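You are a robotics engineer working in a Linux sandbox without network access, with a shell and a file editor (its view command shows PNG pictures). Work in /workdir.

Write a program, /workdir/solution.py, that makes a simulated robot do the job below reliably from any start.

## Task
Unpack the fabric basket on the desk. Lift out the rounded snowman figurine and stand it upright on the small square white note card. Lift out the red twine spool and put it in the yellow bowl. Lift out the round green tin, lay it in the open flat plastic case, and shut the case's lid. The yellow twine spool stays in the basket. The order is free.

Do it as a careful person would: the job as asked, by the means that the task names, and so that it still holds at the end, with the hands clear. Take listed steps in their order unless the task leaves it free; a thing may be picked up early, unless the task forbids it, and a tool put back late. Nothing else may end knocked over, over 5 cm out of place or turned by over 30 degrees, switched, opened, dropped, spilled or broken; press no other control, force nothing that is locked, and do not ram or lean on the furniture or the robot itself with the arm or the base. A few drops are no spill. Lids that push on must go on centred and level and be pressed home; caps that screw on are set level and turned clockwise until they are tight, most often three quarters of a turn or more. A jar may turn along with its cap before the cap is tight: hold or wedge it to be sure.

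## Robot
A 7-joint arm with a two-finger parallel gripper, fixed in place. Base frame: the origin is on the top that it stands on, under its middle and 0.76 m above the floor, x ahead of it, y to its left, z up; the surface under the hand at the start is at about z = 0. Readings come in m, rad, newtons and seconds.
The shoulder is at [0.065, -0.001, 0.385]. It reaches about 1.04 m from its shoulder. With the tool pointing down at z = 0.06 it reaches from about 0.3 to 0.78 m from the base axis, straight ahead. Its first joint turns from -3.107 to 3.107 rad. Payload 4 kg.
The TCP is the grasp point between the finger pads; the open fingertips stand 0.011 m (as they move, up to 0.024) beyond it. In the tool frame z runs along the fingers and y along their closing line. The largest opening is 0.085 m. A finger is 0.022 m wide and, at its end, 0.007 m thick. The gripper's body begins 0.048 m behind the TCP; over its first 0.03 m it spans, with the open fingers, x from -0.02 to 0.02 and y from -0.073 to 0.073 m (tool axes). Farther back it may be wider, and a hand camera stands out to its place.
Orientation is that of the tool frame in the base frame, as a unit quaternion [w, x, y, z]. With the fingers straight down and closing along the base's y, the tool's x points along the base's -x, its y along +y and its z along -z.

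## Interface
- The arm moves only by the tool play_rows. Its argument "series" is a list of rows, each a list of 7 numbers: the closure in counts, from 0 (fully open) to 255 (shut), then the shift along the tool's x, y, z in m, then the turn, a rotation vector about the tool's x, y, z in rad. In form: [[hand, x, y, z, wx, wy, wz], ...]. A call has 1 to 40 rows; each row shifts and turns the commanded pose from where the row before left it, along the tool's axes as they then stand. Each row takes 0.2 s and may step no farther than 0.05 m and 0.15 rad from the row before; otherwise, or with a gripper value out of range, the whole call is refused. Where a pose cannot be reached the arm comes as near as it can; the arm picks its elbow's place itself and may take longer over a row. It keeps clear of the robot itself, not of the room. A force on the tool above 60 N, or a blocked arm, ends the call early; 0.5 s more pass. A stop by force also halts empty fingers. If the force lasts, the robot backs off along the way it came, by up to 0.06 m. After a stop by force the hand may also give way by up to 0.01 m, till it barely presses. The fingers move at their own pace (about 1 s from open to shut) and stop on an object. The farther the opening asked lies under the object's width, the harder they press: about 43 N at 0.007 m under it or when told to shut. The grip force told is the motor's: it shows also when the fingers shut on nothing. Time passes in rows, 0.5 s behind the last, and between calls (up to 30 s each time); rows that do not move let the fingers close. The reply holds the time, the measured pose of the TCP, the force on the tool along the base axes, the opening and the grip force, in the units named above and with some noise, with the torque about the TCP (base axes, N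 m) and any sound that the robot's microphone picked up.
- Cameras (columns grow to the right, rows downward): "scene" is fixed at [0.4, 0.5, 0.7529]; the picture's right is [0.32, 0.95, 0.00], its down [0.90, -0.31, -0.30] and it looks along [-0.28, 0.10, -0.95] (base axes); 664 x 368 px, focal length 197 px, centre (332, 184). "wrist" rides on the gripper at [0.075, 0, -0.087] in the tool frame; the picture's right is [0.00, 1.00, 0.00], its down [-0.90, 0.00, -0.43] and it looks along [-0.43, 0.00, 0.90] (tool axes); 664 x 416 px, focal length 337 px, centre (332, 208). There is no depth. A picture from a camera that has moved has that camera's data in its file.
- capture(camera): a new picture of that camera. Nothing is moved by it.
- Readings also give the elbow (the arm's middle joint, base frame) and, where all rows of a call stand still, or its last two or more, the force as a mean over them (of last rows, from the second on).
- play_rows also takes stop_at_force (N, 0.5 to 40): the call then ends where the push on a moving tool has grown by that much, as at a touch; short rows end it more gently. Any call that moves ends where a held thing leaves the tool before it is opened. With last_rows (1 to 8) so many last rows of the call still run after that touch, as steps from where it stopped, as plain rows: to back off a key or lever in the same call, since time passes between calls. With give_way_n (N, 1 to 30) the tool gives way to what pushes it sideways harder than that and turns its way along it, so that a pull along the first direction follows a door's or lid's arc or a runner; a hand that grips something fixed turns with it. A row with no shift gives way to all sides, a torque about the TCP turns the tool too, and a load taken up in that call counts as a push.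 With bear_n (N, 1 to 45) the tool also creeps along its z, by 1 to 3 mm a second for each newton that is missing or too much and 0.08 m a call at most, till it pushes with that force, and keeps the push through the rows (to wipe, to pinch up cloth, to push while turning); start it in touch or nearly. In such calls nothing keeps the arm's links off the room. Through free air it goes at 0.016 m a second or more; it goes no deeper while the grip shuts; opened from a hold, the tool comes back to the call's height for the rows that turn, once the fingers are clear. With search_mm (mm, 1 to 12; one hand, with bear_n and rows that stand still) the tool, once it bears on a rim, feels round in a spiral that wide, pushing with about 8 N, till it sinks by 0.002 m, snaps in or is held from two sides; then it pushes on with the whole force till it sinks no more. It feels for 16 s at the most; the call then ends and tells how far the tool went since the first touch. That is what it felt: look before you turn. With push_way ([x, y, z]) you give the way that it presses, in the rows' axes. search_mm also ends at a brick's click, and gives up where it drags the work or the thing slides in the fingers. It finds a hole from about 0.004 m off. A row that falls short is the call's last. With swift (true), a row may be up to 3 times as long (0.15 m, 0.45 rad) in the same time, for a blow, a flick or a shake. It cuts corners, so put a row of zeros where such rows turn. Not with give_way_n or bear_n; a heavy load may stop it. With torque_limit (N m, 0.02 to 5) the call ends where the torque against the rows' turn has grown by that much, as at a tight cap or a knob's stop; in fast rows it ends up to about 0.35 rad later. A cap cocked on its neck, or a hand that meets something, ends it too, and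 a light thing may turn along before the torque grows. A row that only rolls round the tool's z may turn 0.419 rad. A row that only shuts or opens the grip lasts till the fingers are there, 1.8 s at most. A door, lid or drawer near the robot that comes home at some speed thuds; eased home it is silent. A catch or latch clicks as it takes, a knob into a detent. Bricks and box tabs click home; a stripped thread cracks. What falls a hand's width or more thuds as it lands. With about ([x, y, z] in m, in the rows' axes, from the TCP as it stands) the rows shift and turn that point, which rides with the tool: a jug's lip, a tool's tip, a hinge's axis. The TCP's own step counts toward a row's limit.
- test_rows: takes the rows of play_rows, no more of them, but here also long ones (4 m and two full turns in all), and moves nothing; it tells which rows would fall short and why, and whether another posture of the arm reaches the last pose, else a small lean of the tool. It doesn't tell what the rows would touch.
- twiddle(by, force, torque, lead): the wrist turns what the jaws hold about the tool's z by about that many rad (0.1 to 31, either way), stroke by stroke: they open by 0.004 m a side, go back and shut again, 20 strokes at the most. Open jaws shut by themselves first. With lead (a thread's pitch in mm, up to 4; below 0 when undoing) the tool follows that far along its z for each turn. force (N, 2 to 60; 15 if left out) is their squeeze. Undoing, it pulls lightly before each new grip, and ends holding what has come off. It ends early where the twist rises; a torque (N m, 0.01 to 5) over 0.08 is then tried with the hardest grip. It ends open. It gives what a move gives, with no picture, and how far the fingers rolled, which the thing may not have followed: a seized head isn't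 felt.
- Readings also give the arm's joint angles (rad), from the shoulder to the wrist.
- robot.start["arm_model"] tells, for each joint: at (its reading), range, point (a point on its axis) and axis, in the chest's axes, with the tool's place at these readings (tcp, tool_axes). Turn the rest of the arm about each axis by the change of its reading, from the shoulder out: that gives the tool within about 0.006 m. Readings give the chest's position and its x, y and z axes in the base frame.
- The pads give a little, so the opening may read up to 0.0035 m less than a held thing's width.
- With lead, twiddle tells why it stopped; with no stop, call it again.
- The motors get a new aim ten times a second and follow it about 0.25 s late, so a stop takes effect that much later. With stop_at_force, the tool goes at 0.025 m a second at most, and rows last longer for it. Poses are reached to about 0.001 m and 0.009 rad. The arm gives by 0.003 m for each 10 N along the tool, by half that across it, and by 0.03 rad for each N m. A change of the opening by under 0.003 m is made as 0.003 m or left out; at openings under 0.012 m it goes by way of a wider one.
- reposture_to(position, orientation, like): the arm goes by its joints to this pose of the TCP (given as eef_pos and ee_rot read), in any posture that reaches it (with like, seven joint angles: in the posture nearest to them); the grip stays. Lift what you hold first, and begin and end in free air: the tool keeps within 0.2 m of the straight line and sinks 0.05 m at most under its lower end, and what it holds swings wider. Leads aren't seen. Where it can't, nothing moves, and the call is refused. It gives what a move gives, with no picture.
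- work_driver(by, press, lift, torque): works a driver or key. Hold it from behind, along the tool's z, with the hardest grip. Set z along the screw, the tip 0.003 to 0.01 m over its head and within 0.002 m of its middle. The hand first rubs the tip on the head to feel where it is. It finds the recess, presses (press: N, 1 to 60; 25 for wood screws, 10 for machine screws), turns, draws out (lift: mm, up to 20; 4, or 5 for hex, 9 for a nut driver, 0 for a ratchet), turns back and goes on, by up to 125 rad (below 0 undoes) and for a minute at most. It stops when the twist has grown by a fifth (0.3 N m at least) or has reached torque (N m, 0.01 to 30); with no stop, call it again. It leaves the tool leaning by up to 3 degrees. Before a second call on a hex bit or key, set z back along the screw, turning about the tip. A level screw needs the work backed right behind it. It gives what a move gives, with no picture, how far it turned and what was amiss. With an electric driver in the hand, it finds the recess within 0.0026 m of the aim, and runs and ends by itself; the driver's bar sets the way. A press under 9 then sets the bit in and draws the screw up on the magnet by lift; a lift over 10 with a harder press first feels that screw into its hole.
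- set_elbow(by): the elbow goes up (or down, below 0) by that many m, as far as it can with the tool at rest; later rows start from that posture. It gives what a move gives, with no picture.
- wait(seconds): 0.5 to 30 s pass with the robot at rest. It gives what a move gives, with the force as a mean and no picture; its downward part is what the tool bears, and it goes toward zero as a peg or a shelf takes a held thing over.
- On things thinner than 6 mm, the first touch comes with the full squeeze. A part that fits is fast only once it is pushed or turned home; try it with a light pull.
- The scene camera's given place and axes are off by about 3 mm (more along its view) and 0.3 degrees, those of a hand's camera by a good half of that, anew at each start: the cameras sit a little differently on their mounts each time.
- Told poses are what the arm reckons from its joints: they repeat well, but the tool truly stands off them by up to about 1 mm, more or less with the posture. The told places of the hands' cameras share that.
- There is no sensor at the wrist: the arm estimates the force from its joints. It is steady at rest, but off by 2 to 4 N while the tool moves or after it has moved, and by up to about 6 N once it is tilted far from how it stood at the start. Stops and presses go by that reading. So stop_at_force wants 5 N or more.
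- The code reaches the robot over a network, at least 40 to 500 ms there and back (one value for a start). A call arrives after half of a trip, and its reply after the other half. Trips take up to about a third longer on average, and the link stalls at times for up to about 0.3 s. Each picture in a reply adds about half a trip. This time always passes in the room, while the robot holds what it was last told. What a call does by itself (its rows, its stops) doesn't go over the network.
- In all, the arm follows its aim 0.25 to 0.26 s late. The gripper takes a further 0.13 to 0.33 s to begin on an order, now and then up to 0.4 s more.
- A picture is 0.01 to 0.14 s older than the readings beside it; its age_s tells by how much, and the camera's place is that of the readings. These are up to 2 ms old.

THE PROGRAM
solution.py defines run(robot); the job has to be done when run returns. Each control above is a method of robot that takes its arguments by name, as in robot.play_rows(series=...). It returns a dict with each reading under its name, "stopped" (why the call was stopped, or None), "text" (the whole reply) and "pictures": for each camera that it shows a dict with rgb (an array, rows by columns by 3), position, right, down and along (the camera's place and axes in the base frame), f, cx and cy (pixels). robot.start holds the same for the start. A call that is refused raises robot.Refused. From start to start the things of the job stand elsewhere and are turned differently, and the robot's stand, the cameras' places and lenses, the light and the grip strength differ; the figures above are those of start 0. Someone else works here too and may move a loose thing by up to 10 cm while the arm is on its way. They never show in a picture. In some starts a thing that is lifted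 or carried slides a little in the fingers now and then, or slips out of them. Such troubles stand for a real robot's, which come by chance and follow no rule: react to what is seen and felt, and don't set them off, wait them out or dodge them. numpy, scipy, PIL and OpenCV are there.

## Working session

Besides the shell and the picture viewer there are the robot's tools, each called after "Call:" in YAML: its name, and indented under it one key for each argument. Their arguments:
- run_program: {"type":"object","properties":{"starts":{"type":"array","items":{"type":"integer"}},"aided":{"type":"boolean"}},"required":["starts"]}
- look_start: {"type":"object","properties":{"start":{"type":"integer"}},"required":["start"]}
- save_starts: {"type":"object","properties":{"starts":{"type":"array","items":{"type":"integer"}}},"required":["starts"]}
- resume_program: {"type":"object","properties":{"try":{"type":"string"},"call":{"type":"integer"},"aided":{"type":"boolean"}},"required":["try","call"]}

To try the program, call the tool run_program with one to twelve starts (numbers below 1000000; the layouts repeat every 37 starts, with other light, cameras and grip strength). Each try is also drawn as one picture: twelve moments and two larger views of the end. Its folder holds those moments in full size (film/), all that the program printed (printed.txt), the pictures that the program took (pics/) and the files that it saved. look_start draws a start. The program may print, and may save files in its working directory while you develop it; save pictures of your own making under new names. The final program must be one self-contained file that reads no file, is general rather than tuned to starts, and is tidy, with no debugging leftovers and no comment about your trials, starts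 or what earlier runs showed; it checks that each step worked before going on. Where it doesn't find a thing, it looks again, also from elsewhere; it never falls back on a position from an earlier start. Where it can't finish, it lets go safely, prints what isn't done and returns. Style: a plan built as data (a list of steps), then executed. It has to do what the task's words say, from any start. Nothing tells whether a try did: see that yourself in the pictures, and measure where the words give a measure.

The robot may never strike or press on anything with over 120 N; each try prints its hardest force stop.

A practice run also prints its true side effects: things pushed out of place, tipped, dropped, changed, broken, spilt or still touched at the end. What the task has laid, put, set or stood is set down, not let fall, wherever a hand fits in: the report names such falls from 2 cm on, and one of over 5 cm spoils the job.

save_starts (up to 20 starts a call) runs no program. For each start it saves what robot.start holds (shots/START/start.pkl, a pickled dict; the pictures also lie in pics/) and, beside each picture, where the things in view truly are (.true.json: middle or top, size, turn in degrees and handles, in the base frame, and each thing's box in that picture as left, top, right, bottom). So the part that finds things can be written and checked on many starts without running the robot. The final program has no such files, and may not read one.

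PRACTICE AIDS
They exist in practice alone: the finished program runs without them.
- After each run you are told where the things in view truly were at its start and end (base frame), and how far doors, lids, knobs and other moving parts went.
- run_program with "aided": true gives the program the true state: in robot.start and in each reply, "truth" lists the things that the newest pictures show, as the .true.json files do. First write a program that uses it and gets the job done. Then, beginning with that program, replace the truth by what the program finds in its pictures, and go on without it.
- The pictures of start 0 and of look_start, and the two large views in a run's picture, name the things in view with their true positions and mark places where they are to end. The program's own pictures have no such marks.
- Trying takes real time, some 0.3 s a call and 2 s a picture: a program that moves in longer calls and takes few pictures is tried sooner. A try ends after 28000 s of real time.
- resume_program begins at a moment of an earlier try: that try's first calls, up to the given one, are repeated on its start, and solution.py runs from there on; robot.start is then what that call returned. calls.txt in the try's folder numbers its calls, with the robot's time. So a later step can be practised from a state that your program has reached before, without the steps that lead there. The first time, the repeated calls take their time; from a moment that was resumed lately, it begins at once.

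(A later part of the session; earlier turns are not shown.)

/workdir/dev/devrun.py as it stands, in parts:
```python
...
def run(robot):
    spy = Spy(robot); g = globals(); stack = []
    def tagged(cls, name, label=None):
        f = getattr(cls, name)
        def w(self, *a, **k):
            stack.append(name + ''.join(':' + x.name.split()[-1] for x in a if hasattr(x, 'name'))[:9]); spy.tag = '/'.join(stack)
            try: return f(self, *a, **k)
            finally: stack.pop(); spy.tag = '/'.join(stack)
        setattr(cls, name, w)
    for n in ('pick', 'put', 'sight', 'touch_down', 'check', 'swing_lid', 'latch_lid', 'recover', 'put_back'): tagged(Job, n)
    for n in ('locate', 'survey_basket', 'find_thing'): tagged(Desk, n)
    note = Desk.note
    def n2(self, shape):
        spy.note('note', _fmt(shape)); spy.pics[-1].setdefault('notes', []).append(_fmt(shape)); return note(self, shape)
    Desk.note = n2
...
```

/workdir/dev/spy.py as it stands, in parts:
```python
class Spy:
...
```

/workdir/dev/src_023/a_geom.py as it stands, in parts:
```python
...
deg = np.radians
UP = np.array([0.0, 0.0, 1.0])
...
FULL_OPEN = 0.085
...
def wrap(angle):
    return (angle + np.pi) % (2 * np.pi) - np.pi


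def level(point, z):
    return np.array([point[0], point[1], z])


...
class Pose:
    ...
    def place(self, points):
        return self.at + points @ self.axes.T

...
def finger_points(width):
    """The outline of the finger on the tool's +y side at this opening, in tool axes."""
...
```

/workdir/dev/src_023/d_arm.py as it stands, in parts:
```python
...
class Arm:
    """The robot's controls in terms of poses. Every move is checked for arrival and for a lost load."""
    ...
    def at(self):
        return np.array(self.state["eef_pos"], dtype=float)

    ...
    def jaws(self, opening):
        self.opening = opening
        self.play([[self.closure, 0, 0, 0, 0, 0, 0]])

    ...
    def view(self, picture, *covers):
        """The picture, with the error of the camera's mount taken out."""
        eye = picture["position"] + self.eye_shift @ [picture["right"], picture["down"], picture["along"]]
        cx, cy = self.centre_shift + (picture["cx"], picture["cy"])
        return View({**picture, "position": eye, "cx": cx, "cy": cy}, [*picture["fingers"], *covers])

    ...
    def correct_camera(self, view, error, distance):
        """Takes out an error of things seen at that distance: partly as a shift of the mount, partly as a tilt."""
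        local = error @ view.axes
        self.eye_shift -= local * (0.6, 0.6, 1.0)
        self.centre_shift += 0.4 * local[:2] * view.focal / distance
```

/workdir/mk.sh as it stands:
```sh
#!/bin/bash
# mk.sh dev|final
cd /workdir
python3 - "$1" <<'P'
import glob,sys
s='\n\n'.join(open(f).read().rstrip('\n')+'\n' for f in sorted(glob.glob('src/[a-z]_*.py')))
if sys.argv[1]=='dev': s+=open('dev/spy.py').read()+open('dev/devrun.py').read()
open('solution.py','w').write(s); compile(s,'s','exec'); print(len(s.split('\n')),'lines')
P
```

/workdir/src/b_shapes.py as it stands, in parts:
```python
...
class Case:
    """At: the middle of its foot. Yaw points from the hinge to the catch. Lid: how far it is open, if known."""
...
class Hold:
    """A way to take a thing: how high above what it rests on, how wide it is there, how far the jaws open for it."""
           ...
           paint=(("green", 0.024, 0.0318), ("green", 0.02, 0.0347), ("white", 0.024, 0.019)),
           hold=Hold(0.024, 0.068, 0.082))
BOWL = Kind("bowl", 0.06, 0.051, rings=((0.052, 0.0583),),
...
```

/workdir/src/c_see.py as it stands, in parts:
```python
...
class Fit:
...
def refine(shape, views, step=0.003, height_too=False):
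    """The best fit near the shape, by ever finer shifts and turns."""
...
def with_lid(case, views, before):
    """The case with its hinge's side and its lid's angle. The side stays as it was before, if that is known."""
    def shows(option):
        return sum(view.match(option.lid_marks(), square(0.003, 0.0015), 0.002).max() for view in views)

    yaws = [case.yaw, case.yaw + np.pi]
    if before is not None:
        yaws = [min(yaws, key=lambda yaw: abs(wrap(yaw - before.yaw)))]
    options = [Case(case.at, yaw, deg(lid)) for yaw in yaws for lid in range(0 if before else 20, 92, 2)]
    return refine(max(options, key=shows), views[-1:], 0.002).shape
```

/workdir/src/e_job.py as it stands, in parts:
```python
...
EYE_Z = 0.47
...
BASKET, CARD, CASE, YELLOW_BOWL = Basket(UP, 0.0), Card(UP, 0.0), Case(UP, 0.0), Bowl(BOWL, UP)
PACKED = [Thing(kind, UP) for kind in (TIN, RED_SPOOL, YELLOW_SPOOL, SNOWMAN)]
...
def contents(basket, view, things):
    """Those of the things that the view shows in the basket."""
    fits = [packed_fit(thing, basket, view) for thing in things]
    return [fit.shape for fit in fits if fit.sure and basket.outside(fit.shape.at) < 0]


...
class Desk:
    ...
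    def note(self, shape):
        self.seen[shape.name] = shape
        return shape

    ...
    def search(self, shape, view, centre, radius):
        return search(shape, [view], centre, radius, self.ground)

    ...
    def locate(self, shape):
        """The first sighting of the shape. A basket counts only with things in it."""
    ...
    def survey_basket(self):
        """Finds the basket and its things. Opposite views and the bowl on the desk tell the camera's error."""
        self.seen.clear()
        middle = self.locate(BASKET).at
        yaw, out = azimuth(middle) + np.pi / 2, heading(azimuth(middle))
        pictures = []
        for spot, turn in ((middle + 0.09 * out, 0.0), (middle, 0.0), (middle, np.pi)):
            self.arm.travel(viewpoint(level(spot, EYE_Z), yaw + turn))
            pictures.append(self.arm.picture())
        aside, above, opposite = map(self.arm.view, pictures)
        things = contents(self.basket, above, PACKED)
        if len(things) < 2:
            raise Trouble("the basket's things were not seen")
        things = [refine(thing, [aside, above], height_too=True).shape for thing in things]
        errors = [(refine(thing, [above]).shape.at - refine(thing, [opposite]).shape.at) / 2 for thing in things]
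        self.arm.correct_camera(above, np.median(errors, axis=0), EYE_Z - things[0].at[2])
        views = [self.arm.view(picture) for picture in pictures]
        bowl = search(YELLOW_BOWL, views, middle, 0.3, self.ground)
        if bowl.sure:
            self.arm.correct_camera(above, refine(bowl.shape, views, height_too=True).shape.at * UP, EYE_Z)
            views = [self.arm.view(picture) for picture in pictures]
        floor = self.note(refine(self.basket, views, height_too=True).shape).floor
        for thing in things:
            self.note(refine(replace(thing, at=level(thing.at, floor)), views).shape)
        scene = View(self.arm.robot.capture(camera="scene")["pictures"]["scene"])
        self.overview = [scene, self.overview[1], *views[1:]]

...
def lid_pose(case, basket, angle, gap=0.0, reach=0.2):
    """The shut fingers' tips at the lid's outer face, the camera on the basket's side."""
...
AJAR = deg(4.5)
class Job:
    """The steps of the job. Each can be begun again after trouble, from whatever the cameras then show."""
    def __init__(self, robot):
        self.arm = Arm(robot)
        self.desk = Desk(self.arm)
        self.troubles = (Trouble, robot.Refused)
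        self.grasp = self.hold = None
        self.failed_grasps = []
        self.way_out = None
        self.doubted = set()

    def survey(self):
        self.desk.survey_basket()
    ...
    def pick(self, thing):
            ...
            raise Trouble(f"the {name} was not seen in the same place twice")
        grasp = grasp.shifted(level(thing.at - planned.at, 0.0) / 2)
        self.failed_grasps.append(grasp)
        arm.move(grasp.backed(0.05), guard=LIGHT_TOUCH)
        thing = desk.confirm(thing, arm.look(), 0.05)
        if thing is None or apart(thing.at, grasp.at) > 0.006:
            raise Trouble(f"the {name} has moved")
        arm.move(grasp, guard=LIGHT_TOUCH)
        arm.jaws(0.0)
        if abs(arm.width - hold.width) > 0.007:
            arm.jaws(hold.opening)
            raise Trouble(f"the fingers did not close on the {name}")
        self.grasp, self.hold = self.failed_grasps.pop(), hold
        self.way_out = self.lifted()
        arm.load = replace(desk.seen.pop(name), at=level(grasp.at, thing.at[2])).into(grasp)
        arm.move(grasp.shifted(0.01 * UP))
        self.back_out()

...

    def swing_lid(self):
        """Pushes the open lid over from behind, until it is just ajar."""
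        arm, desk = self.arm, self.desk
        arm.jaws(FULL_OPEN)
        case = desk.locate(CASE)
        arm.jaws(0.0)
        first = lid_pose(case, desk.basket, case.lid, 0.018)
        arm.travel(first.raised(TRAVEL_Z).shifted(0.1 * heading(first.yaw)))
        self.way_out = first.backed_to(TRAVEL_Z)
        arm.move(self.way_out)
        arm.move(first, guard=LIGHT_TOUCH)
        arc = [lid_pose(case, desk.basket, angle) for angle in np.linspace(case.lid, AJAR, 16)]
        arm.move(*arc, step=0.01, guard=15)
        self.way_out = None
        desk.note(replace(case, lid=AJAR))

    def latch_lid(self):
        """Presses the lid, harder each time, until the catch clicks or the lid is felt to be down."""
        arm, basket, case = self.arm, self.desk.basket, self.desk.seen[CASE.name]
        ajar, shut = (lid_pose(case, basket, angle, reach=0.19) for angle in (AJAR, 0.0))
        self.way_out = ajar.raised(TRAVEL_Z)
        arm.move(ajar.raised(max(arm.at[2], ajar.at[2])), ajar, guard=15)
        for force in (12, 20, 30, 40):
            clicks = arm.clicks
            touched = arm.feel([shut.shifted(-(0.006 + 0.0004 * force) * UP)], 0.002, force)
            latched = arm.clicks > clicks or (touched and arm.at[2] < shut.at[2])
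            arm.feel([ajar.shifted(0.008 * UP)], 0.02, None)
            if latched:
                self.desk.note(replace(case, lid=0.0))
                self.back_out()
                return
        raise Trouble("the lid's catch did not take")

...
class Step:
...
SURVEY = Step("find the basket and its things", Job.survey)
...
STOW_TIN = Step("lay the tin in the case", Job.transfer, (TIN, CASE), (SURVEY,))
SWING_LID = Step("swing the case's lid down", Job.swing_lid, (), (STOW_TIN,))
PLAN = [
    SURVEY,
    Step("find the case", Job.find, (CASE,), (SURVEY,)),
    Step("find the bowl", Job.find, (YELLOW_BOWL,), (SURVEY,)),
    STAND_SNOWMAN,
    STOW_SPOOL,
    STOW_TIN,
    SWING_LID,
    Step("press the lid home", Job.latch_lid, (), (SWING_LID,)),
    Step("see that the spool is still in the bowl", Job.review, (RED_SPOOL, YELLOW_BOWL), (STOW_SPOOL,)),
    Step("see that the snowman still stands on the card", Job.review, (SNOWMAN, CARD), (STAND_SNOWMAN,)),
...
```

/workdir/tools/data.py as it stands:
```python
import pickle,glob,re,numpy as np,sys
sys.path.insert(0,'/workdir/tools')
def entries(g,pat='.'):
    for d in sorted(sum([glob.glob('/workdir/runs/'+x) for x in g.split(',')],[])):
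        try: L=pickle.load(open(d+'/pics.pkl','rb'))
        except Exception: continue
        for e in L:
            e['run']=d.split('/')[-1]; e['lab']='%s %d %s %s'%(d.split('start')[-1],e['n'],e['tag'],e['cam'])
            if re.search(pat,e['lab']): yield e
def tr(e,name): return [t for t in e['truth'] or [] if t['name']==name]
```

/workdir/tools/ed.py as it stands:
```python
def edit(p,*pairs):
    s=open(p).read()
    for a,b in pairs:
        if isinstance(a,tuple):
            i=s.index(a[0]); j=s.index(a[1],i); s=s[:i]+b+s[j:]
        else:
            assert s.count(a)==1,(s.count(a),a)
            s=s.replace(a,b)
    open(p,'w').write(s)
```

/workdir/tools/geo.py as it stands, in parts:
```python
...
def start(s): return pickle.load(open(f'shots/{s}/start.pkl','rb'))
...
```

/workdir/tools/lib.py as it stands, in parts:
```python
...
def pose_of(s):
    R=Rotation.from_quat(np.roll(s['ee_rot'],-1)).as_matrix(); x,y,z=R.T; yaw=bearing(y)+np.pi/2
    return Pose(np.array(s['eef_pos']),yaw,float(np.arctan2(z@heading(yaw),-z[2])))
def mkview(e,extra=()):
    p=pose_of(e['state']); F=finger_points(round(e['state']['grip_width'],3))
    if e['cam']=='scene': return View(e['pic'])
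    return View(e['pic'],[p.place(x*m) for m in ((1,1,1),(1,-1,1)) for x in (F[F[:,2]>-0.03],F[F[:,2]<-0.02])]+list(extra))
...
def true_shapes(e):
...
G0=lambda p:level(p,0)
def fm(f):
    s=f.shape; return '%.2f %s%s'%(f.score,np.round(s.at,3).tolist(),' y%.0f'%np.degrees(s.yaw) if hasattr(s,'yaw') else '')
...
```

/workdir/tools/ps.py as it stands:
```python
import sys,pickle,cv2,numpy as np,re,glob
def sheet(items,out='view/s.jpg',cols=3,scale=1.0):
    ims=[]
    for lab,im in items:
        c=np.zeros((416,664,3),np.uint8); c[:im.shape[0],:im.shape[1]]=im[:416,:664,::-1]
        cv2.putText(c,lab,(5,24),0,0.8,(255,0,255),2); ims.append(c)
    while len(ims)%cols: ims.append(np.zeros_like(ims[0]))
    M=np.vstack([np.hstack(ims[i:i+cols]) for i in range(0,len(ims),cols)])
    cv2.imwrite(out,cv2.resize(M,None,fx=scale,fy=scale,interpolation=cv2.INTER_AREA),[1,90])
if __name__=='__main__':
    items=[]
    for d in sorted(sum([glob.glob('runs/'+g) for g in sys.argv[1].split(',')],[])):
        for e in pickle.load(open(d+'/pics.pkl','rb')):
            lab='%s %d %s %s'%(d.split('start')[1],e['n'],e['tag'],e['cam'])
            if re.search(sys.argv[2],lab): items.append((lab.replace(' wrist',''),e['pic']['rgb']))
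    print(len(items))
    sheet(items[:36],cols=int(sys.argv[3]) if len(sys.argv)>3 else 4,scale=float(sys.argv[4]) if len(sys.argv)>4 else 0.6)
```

```bash
cd /workdir; cat > /tmp/z2.py <<'E'
exec(open('/workdir/tools/lib.py').read())
from collections import defaultdict
G=defaultdict(list)
for e in entries('018_*,024_*','wrist'): G[e['lab'].split()[0]].append(e)
class R: start=None
def pic(e):
    p=pose_of(e['state']); F=finger_points(round(e['state']['grip_width'],3))
    return {**e['pic'],'fingers':[p.place(x*m) for m in ((1,1,1),(1,-1,1)) for x in (F[F[:,2]>-0.03],F[F[:,2]<-0.02])]}
out=[]
for run,es in list(G.items())[int(sys.argv[1])::2]:
    S=[e for e in es if e['tag']=='survey_basket'][:3]; arm=Arm(R); P=[pic(e) for e in S]
    aside,above,opp=map(arm.view,P); B=true_shapes(S[1])['basket']
    things=contents(B,above,PACKED); things=[refine(t,[aside,above],height_too=True).shape for t in things]
    er=[(refine(t,[above]).shape.at-refine(t,[opp]).shape.at)/2 for t in things]
    arm.correct_camera(above,np.median(er,axis=0),EYE_Z-things[0].at[2]); V=[arm.view(p) for p in P]
    rim0=refine(B,V,height_too=True).shape.floor-.037
    th0=np.median([refine(t,V,height_too=True).shape.at[2] for t in things])-.037
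    bowl=search(YELLOW_BOWL,V,B.at,.3,G0); dz=refine(bowl.shape,V,height_too=True).shape.at[2] if bowl.sure else 0
    T=[e for e in es if e['tag']=='pick:tin'][:2]; tin=true_shapes(T[1])['tin']
    c0=refine(tin,[arm.view(pic(e)) for e in T],height_too=True).shape.at[2]-tin.at[2]
    arm.correct_camera(above,dz*UP,EYE_Z); V=[arm.view(p) for p in P]
    rim1=refine(B,V,height_too=True).shape.floor-.037
    c1=refine(tin,[arm.view(pic(e)) for e in T],height_too=True).shape.at[2]-tin.at[2]
    print('%4s bowl dz %5.1f | rim raw %5.1f corr %5.1f | things raw %5.1f | close raw %5.1f corr %5.1f'%(run,*np.array([dz,rim0,rim1,th0,c0,c1])*1e3))
E
(python3 /tmp/z2.py 0 > /tmp/o0 2>&1 &  python3 /tmp/z2.py 1 >/tmp/o1 2>&1; wait); cat /tmp/o0 /tmp/o1
```

```text
  10 bowl dz  -1.2 | rim raw   0.0 corr   0.8 | things raw   0.4 | close raw   1.2 corr   1.3
  26 bowl dz   1.9 | rim raw   1.2 corr  -0.8 | things raw   1.2 | close raw   1.9 corr   0.0
  31 bowl dz  -0.8 | rim raw  -1.3 corr  -0.8 | things raw  -2.9 | close raw  -0.8 corr   0.0
   4 bowl dz   1.9 | rim raw   1.2 corr  -0.8 | things raw   2.0 | close raw   0.1 corr  -1.2
 228 bowl dz  -3.2 | rim raw  -1.2 corr   2.1 | things raw   0.3 | close raw  -1.2 corr   1.3
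 415 bowl dz  -7.5 | rim raw  -3.6 corr   4.1 | things raw  -2.7 | close raw  -2.3 corr   4.1
 426 bowl dz  -1.2 | rim raw  -3.2 corr  -1.9 | things raw  -0.6 | close raw   0.0 corr   1.3
  21 bowl dz   6.8 | rim raw   2.2 corr  -4.6 | things raw   4.6 | close raw   3.3 corr  -2.4
  30 bowl dz   4.6 | rim raw   1.2 corr  -4.1 | things raw   2.2 | close raw  -8.0 corr  -2.2
  35 bowl dz  -5.2 | rim raw  -2.9 corr   2.5 | things raw  -1.3 | close raw  -1.2 corr   2.9
  87 bowl dz  -0.8 | rim raw   1.3 corr   2.1 | things raw   5.9 | close raw   2.9 corr   2.9
 230 bowl dz  -1.3 | rim raw   0.8 corr   2.1 | things raw   2.1 | close raw   2.1 corr   4.1
 422 bowl dz  -0.8 | rim raw  -2.1 corr  -1.3 | things raw  -1.4 | close raw  -0.8 corr  -1.2
 427 bowl dz  -1.2 | rim raw  -2.1 corr  -1.9 | things raw   0.7 | close raw  -1.2 corr   0.0
```

```bash
cd /workdir; cat > /tmp/e.py <<'E'
exec(open('/workdir/tools/ed.py').read())
edit('src/b_shapes.py',('hold=Hold(0.024, 0.068, 0.082))','hold=Hold(0.022, 0.068, 0.082))'))
edit('src/c_see.py',
(('''    """The case with its hinge's side and its lid's angle.''','''    def shows(option)'''),
'''    """The case with its hinge's side and its lid's angle.

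    The side stays as it was before, and the lid counts as no less open: the rim alone looks like a shut lid.
    """
'''),
('''    yaws = [case.yaw, case.yaw + np.pi]
    if before is not None:
        yaws = [min(yaws, key=lambda yaw: abs(wrap(yaw - before.yaw)))]
    options = [Case(case.at, yaw, deg(lid)) for yaw in yaws for lid in range(0 if before else 20, 92, 2)]
''','''    yaws, least = [case.yaw, case.yaw + np.pi], deg(20)
    if before is not None:
        yaws, least = [min(yaws, key=lambda yaw: abs(wrap(yaw - before.yaw)))], min(before.lid, deg(90))
    options = [Case(case.at, yaw, lid) for yaw in yaws for lid in np.arange(least, deg(91), deg(2))]
'''))
edit('src/e_job.py',
('''            self.arm.correct_camera(above, refine(bowl.shape, views, height_too=True).shape.at * UP, EYE_Z)
''','''            hover = refine(bowl.shape, views, height_too=True).shape.at * UP
            self.arm.correct_camera(above, hover / 2, EYE_Z)
'''),
(('''    def swing_lid(self):''','''        arm.jaws(0.0)
        first'''),'''    def shut_lid(self):
        self.arm.jaws(FULL_OPEN)
        case = self.desk.locate(CASE)
        self.swing_lid(case)
        self.latch_lid(case)

    def swing_lid(self, case):
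        """Pushes the open lid over from behind, until it is just ajar."""
        arm, desk = self.arm, self.desk
'''),
('''        self.way_out = None
        desk.note(replace(case, lid=AJAR))

    def latch_lid(self):''','''
    def latch_lid(self, case):'''),
('''        arm, basket, case = self.arm, self.desk.basket, self.desk.seen[CASE.name]
        ajar, shut = (lid_pose(case, basket, angle''','''        arm = self.arm
        ajar, shut = (lid_pose(case, self.desk.basket, angle'''),
('''SWING_LID = Step("swing the case's lid down", Job.swing_lid, (), (STOW_TIN,))
''',''),
('''    SWING_LID,
    Step("press the lid home", Job.latch_lid, (), (SWING_LID,)),
''','''    Step("shut the case's lid", Job.shut_lid, (), (STOW_TIN,)),
'''))
E
python3 /tmp/e.py; ./mk.sh dev; grep -n "def shut_lid" -A40 src/e_job.py; cat > /tmp/t.py <<'E'
exec(open('/workdir/tools/lib.py').read())
for e in entries('024_*','wrist'):
    if 'locate:case' in e['tag'] and e['n']>60:
        v=mkview(e); T=true_shapes(e).get('case'); f=search(CASE,[v],level(v.eye,0),.3,G0)
        if T is None: T=Case(f.shape.at,deg(-45))
        c=with_lid(f.shape,[v],replace(T,lid=deg(80.5))); print(e['lab'][:10],fm(f),c.at.round(4),T.at.round(4),np.degrees([c.yaw,c.lid]).round(1))
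E
python3 /tmp/t.py
```

```text
1475 lines
432:    def shut_lid(self):
433-        self.arm.jaws(FULL_OPEN)
434-        case = self.desk.locate(CASE)
435-        self.swing_lid(case)
436-        self.latch_lid(case)
437-
438-    def swing_lid(self, case):
439-        """Pushes the open lid over from behind, until it is just ajar."""
440-        arm, desk = self.arm, self.desk
441-        arm.jaws(0.0)
442-        first = lid_pose(case, desk.basket, case.lid, 0.018)
443-        arm.travel(first.raised(TRAVEL_Z).shifted(0.1 * heading(first.yaw)))
444-        self.way_out = first.backed_to(TRAVEL_Z)
445-        arm.move(self.way_out)
446-        arm.move(first, guard=LIGHT_TOUCH)
447-        arc = [lid_pose(case, desk.basket, angle) for angle in np.linspace(case.lid, AJAR, 16)]
448-        arm.move(*arc, step=0.01, guard=15)
449-
450-    def latch_lid(self, case):
451-        """Presses the lid, harder each time, until the catch clicks or the lid is felt to be down."""
452-        arm = self.arm
453-        ajar, shut = (lid_pose(case, self.desk.basket, angle, reach=0.19) for angle in (AJAR, 0.0))
454-        self.way_out = ajar.raised(TRAVEL_Z)
455-        arm.move(ajar.raised(max(arm.at[2], ajar.at[2])), ajar, guard=15)
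456-        for force in (12, 20, 30, 40):
457-            clicks = arm.clicks
458-            touched = arm.feel([shut.shifted(-(0.006 + 0.0004 * force) * UP)], 0.002, force)
459-            latched = arm.clicks > clicks or (touched and arm.at[2] < shut.at[2])
460-            arm.feel([ajar.shifted(0.008 * UP)], 0.02, None)
461-            if latched:
462-                self.desk.note(replace(case, lid=0.0))
463-                self.back_out()
464-                return
465-        raise Trouble("the lid's catch did not take")
466-
467-    def put_back(self):
468-        arm, grasp, above = self.arm, self.grasp, self.lifted()
469-        arm.move(*(plan_way(arm.pose, above, arm.load, self.desk.obstacles()) or [above]), step=0.03)
470-        self.way_out = above
471-        arm.move(grasp.backed(0.04), guard=LIGHT_TOUCH)
472-        self.touch_down(grasp)
228 97 loc 0.45 [0.221, 0.555, 0.0] y137 [0.2196 0.5556 0.    ] [0.221 0.554 0.   ] [136.4  79.8]
230 109 lo 0.50 [0.325, 0.529, 0.0] y134 [0.3254 0.5282 0.    ] [0.328 0.527 0.   ] [134.4  80.3]
415 114 lo 0.43 [0.328, 0.525, 0.0] y135 [0.3289 0.525  0.    ] [0.328 0.528 0.   ] [134.9  79.8]
422 105 lo 0.44 [0.25, 0.42, 0.0] y135 [0.2501 0.4203 0.    ] [0.25  0.422 0.   ] [314.8  80.5]
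426 101 lo 0.41 [0.18, 0.559, 0.0] y135 [0.1804 0.5594 0.    ] [0.179 0.564 0.   ] [314.8  80.7]
427 105 lo 0.45 [0.252, 0.491, 0.0] y135 [0.2516 0.491  0.    ] [0.25  0.493 0.   ] [314.8  80.5]
```

```bash
cd /workdir; python3 - <<'E'
exec(open('/workdir/tools/ed.py').read())
edit('dev/devrun.py',('''    spy = Spy(robot); g = globals(); stack = []
''','''    spy = Spy(robot); g = globals(); stack = []
    if robot.start['time_s'] > 0:
        a, b = robot.capture(camera='scene'), robot.capture(camera='wrist')
        spy.start = {**robot.wait(seconds=0.5), 'pictures': {**a['pictures'], **b['pictures']}}; spy.last = spy.start
        g['PLAN'] = [s for s in PLAN if s is SURVEY or 'bowl' in s.what]
'''))
E
./mk.sh dev; sed -n 55,80p runs/023_start426/calls.txt | tr '\n' ';'; cat runs/023_start426/printed.txt | head -3;  awk '/^(9[5-9]|10[0-2]) /' runs/022_start200/trace.txt | cut -c1-120
```

```text
1479 lines
55 147.2 s reposture_to;56 147.3 s capture;57 149.2 s reposture_to;58 149.3 s capture;59 151.3 s reposture_to;60 151.4 s capture;61 156.6 s reposture_to;62 156.7 s capture;63 158.8 s reposture_to;64 158.9 s capture;65 163.6 s reposture_to;66 163.7 s capture;67 168.6 s reposture_to;68 168.7 s capture;69 175.3 s reposture_to;70 175.4 s capture;71 184.4 s reposture_to;72 184.5 s capture;73 195.3 s reposture_to;74 195.4 s capture;75 208.1 s reposture_to;76 208.2 s capture;77 222.4 s reposture_to;78 222.5 s capture;79 239.1 s reposture_to;80 239.2 s capture;trouble: the red spool has moved
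trouble: the red spool was not found
trouble: the red spool was not found
95 play  t=173.4 p=[0.4408, 0.1317, 0.3403] F=[1.1, -0.8, -0.7] w=0.0641 g=0.1 q=[0.2, 0.3, -0.2, 1.7, 0.1, 1.1, -0.1] 
96 play  t=174.6 p=[0.441, 0.1315, 0.3402] F=[0.9, -0.7, 0.8] w=0.0847 g=0.1 q=[0.2, 0.3, -0.2, 1.7, 0.1, 1.1, -0.1] mea
97 play  t=175.3 p=[0.4422, 0.1322, 0.3501] F=[0.7, 0.2, 0.3] w=0.0847 g=0.1 q=[0.2, 0.3, -0.2, 1.7, 0.1, 1.2, -0.1] 
98 repo  t=182.0 p=[0.3832, 0.1677, 0.3588] F=[0.4, 0.4, 0.2] w=0.0847 g=0.0 q=[0.9, 0.3, 0.2, 1.8, 0.4, 1.3, -2.1] 
99 capture 
100 repo find_thing:snowman t=182.9 p=[0.3832, 0.1678, 0.3589] F=[0.5, 0.6, 0.3] w=0.0847 g=0.1 q=[0.9, 0.3, 0.2, 1.8, 0
101 capture find_thing:snowman
102 play pick:snowman t=185.4 p=[0.3832, 0.1679, 0.3588] F=[0.6, 0.4, 0.6] w=0.0641 g=0.1 q=[0.9, 0.3, 0.2, 1.8, 0.4, 1.
```

Call:
resume_program:
  try: "023_start426"
  call: 70
  aided: true

```text
start 426: the program ran to its end; ended at 272 s after 43 calls; force stops 0; side effects: none; picture: runs/025_start426/film.png
truly, at the start (base frame, m): snowman figurine middle [0.389, 0.276, 0.109], turned 135.0 degrees; note card middle [0.569, 0.279, 0.0], turned 170.0 degrees; twine spool middle [0.325, 0.346, 0.068], turned 135.0 degrees; glazed bowl middle [0.537, 0.424, 0.026], turned 135.0 degrees; ring tin middle [0.269, 0.283, 0.049], turned 135.0 degrees; project case lid middle [0.114, 0.629, 0.163], turned to 80.0 degrees (shut 0.0, open 88.0); fabric basket middle [0.325, 0.283, 0.113], turned 135.0 degrees; floor lamp neck middle [0.795, 0.388, 0.45], turned to -0.0 degrees (shut -100.0, open 0.0); twine spool middle [0.325, 0.212, 0.068], turned 135.0 degrees
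truly, at the end (base frame, m): snowman figurine middle [0.569, 0.279, 0.073], turned 118.0 degrees; note card middle [0.569, 0.279, 0.0], turned 170.0 degrees; twine spool middle [0.537, 0.427, 0.034], turned -126.0 degrees; glazed bowl middle [0.535, 0.426, 0.026], turned 135.0 degrees; ring tin middle [0.269, 0.283, 0.049], turned 135.0 degrees; project case lid middle [0.114, 0.629, 0.163], turned to 80.0 degrees (shut 0.0, open 88.0); floor lamp neck middle [0.795, 0.388, 0.45], turned to -0.0 degrees (shut -100.0, open 0.0); fabric basket middle [0.325, 0.283, 0.113], turned 135.0 degrees; tab box middle [0.421, 0.491, 0.028], turned 55.0 degrees; twine spool middle [0.325, 0.212, 0.068], turned 135.0 degrees; pocket folder middle [0.332, 0.304, 0.016], turned 44.0 degrees; pocket folder middle [0.329, 0.315, 0.01], turned 50.0 degrees; pocket folder middle [0.315, 0.301, 0.022], turned 48.0 degrees; pocket folder middle [0.311, 0.29, 0.028], turned 52.0 degrees; pocket folder middle [0.332, 0.325, 0.004], turned 42.0 degrees
truly, parts that move: project case lid turns from 0 (shut) to 88 (open) degrees: 80 at the start, 80 to 80 on the way, 80 at the end; floor lamp neck turns from -100 (shut) to 0 (open) degrees: -0 at the start, -0 to -0 on the way, -0 at the end
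call 40 the job is done
```

```bash
cd /workdir; grep -v "refine\|capture" runs/025_start426/trace.txt | cut -c1-150 | sed -n 12,75p; python3 tools/ps.py 025_start426 'spool|bowl' 4 0.45
```

```text
    # search 0.19 red spool [0.367, 0.2684, 0.0309] cpu 0.4
    # search 0.47 yellow spool [0.3262, 0.2053, 0.0309] cpu 0.2
    # search 0.20 yellow spool [0.2658, 0.2853, 0.0309] cpu 0.2
    # search 0.21 snowman [0.3478, 0.3893, 0.0309] cpu 0.4
    # search 0.22 snowman [0.2555, 0.3758, 0.0309] cpu 0.4
    # search 0.18 tin [1.0196, -0.2706, 0.04] cpu 0.2
    # search 0.15 tin [0.8456, -0.2553, 0.04] cpu 0.2
    # search 0.09 red spool [0.934, -0.2146, 0.04] cpu 0.4
    # search 0.15 red spool [0.8832, -0.2918, 0.04] cpu 0.3
    # search 0.09 yellow spool [0.934, -0.2146, 0.04] cpu 0.1
    # search 0.15 yellow spool [0.8832, -0.2918, 0.04] cpu 0.1
    # search 0.18 snowman [0.8791, -0.187, 0.04] cpu 0.5
    # search 0.15 snowman [0.8744, -0.287, 0.04] cpu 0.5
    # search 0.19 tin [0.1961, 0.5083, 0.0342] cpu 0.2
    # search 0.17 tin [0.1438, 0.4125, 0.0342] cpu 0.2
    # search 0.25 red spool [0.1799, 0.3325, 0.0342] cpu 0.3
    # search 0.22 red spool [0.2374, 0.4218, 0.0342] axis [-0.71, 0.71, 0.0] cpu 0.2
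    # search 0.15 yellow spool [0.2281, 0.3136, 0.0342] cpu 0.1
    # search 0.15 yellow spool [0.1095, 0.2852, 0.0342] cpu 0.1
    # search 0.22 snowman [0.1949, 0.4189, 0.0342] cpu 0.3
    # search 0.21 snowman [0.2293, 0.3529, 0.0342] cpu 0.3
    # search 0.18 tin [0.155, 0.4536, 0.0329] cpu 0.1
    # search 0.17 tin [0.1439, 0.4124, 0.0329] cpu 0.1
    # search 0.25 red spool [0.1657, 0.3152, 0.0329] cpu 0.3
    # search 0.22 red spool [0.2377, 0.4217, 0.0329] axis [-0.71, 0.71, 0.0] cpu 0.4
    # search 0.15 yellow spool [0.2276, 0.3131, 0.0329] cpu 0.1
    # search 0.15 yellow spool [0.1092, 0.2851, 0.0329] cpu 0.1
    # search 0.22 snowman [0.1945, 0.419, 0.0329] cpu 0.4
    # search 0.21 snowman [0.2292, 0.3523, 0.0329] cpu 0.4
1 repo survey_basket/locate:basket t=191.1 p=[0.3466, 0.2565, 0.3595] F=[2.1, 2.2, -2.5] w=0.0669 g=0.1 q=[0.1, 0.4, -0.4, 1.7, -0.3, 1.3, 2.0] 
    # search 0.50 basket [0.3244, 0.2807, 0.1946] yaw 135.0 cpu 0.6
    # search 0.60 tin [0.2704, 0.2801, 0.0356] cpu 0.2
    # search 0.45 red spool [0.3738, 0.2556, 0.0356] axis [-0.48, 0.88, 0.0] cpu 0.5
    # search 0.55 yellow spool [0.3257, 0.2096, 0.0356] cpu 0.1
    # search 0.27 snowman [0.2785, 0.2791, 0.0356] cpu 0.4
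    # note basket [0.3244, 0.2807, 0.1946] yaw 135.0
3 repo survey_basket t=194.7 p=[0.4077, 0.3261, 0.3589] F=[1.3, 0.5, -1.4] w=0.0669 g=0.0 q=[0.3, 0.5, -0.3, 1.4, -0.3, 1.3, 1.9] 
5 repo survey_basket t=196.4 p=[0.3467, 0.2601, 0.3594] F=[2.8, 1.1, -2.8] w=0.0669 g=0.1 q=[0.2, 0.4, -0.4, 1.7, -0.3, 1.3, 2.0] 
7 repo survey_basket t=208.9 p=[0.302, 0.3015, 0.3595] F=[1.9, -1.9, -0.5] w=0.0669 g=0.2 q=[1.4, 0.3, 0.3, 1.7, 0.3, 1.3, -2.0] 
    # search 0.60 tin [0.2704, 0.2801, 0.0356] cpu 0.3
    # search 0.45 red spool [0.3718, 0.2591, 0.0356] axis [-0.46, 0.89, 0.0] cpu 0.5
    # search 0.55 yellow spool [0.3262, 0.2095, 0.0356] cpu 0.2
    # search 0.26 snowman [0.2789, 0.2797, 0.0356] cpu 0.4
    # search 0.51 bowl [0.5345, 0.4239, 0.0] cpu 0.5
    # note basket [0.3236, 0.283, 0.1938] yaw 135.4
    # note tin [0.2689, 0.2828, 0.0348]
    # note red spool [0.3711, 0.2612, 0.0348] axis [-0.51, 0.86, 0.0]
    # note yellow spool [0.3249, 0.2121, 0.0348]
    # search 0.45 bowl [0.5351, 0.4231, 0.0] cpu 0.4
10 repo locate:bowl t=218.6 p=[0.5097, 0.4062, 0.3595] F=[-0.4, -1.6, -0.9] w=0.0669 g=0.0 q=[0.6, 0.5, -0.3, 1.5, 0.4, 0.8, -0.5] 
    # search 0.66 bowl [0.5357, 0.4254, 0.0] cpu 0.2
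    # note bowl [0.5357, 0.4254, 0.0]
12 repo find_thing:spool t=224.2 p=[0.3012, 0.3032, 0.3596] F=[-0.6, -1.7, 0.0] w=0.0669 g=0.0 q=[1.4, 0.3, 0.3, 1.7, 0.3, 1.3, -2.0] 
    # note basket [0.3229, 0.283, 0.1938] yaw 136.8
    # search 0.60 tin [0.2693, 0.283, 0.0348] cpu 0.2
    # search 0.45 red spool [0.3709, 0.2625, 0.0348] axis [-0.5, 0.87, 0.0] cpu 0.5
    # search 0.56 yellow spool [0.3247, 0.2121, 0.0348] cpu 0.2
    # search 0.27 snowman [0.2778, 0.282, 0.0348] cpu 0.4
    # note tin [0.2693, 0.283, 0.0348]
    # note red spool [0.3709, 0.2625, 0.0348] axis [-0.5, 0.87, 0.0]
    # note yellow spool [0.3247, 0.2121, 0.0348]
    # plan_grasp [0.371, 0.262, 0.071] yaw 18 pitch 16 roll -0.39 width 0.062 cpu 1.0
14 play pick:spool t=227.9 p=[0.3013, 0.3034, 0.3593] F=[-0.6, -1.7, 0.0] w=0.0768 g=0.0 q=[1.4, 0.3, 0.3, 1.7, 0.3, 1.3, -2.0] mean force: [-0.58, -1
15 repo pick:spool t=232.4 p=[0.2948, 0.238, 0.3501] F=[0.3, -0.8, -0.2] w=0.0768 g=0.1 q=[0.7, -0.0, -0.2, 2.1, 0.2, 0.8, -0.7] 
9
```

View /workdir/view/s.jpg

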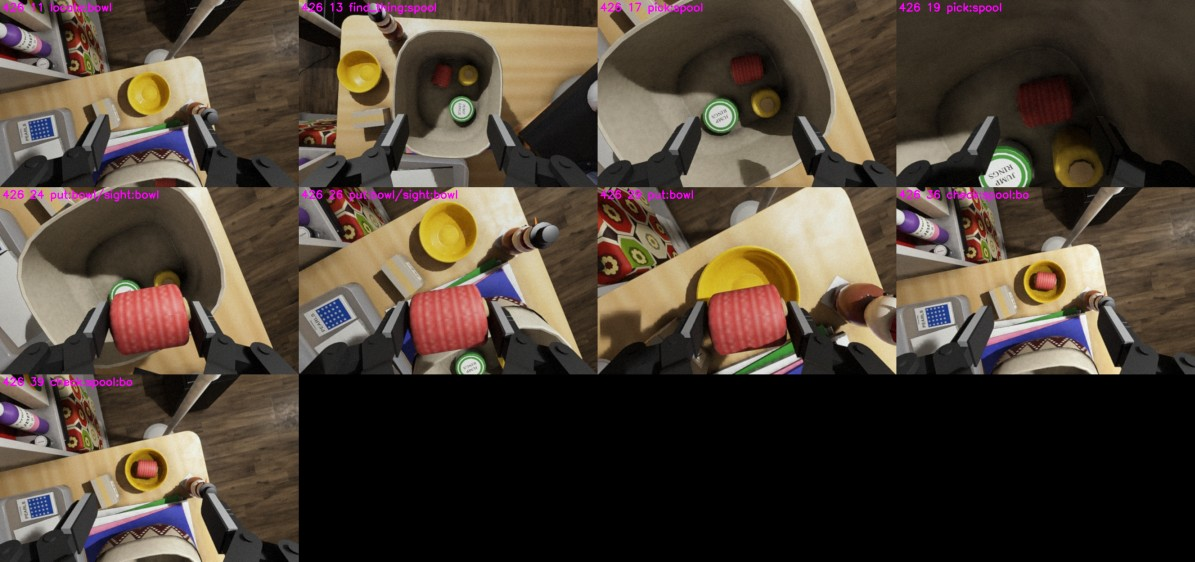

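```bash
cd /workdir; ./mk.sh final; awk 'length>120{print FILENAME": "FNR}' solution.py; grep -n -i "spy\|pickle\|truth\|open(\|trial\|start [0-9]" solution.py; python3 - <<'E'
import ast,re,collections
s=open('/workdir/solution.py').read(); t=ast.parse(s)
defs=[n.name for n in ast.walk(t) if isinstance(n,(ast.FunctionDef,ast.ClassDef))]
defs+=[n.id for n in ast.walk(t) if isinstance(n,ast.Name) and isinstance(n.ctx,ast.Store)]
defs+=[n.attr for n in ast.walk(t) if isinstance(n,ast.Attribute) and isinstance(n.ctx,ast.Store)]
used=collections.Counter([n.id for n in ast.walk(t) if isinstance(n,ast.Name) and isinstance(n.ctx,ast.Load)]+[n.attr for n in ast.walk(t) if isinstance(n,ast.Attribute) and isinstance(n.ctx,ast.Load)])
print('unused:',sorted({d for d in defs if not used[d]}))
for f in ast.walk(t):
    if isinstance(f,ast.FunctionDef):
        st={n.id for n in ast.walk(f) if isinstance(n,ast.Name) and isinstance(n.ctx,ast.Store)}; ld={n.id for n in ast.walk(f) if isinstance(n,ast.Name) and isinstance(n.ctx,ast.Load)}
        if st-ld-{'_'}: print(f.name,st-ld)
E
cp solution.py dev/final_026.py; rm -rf dev/src_026; cp -r src dev/src_026
```

```text
1404 lines
unused: ['_', 'run']
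```

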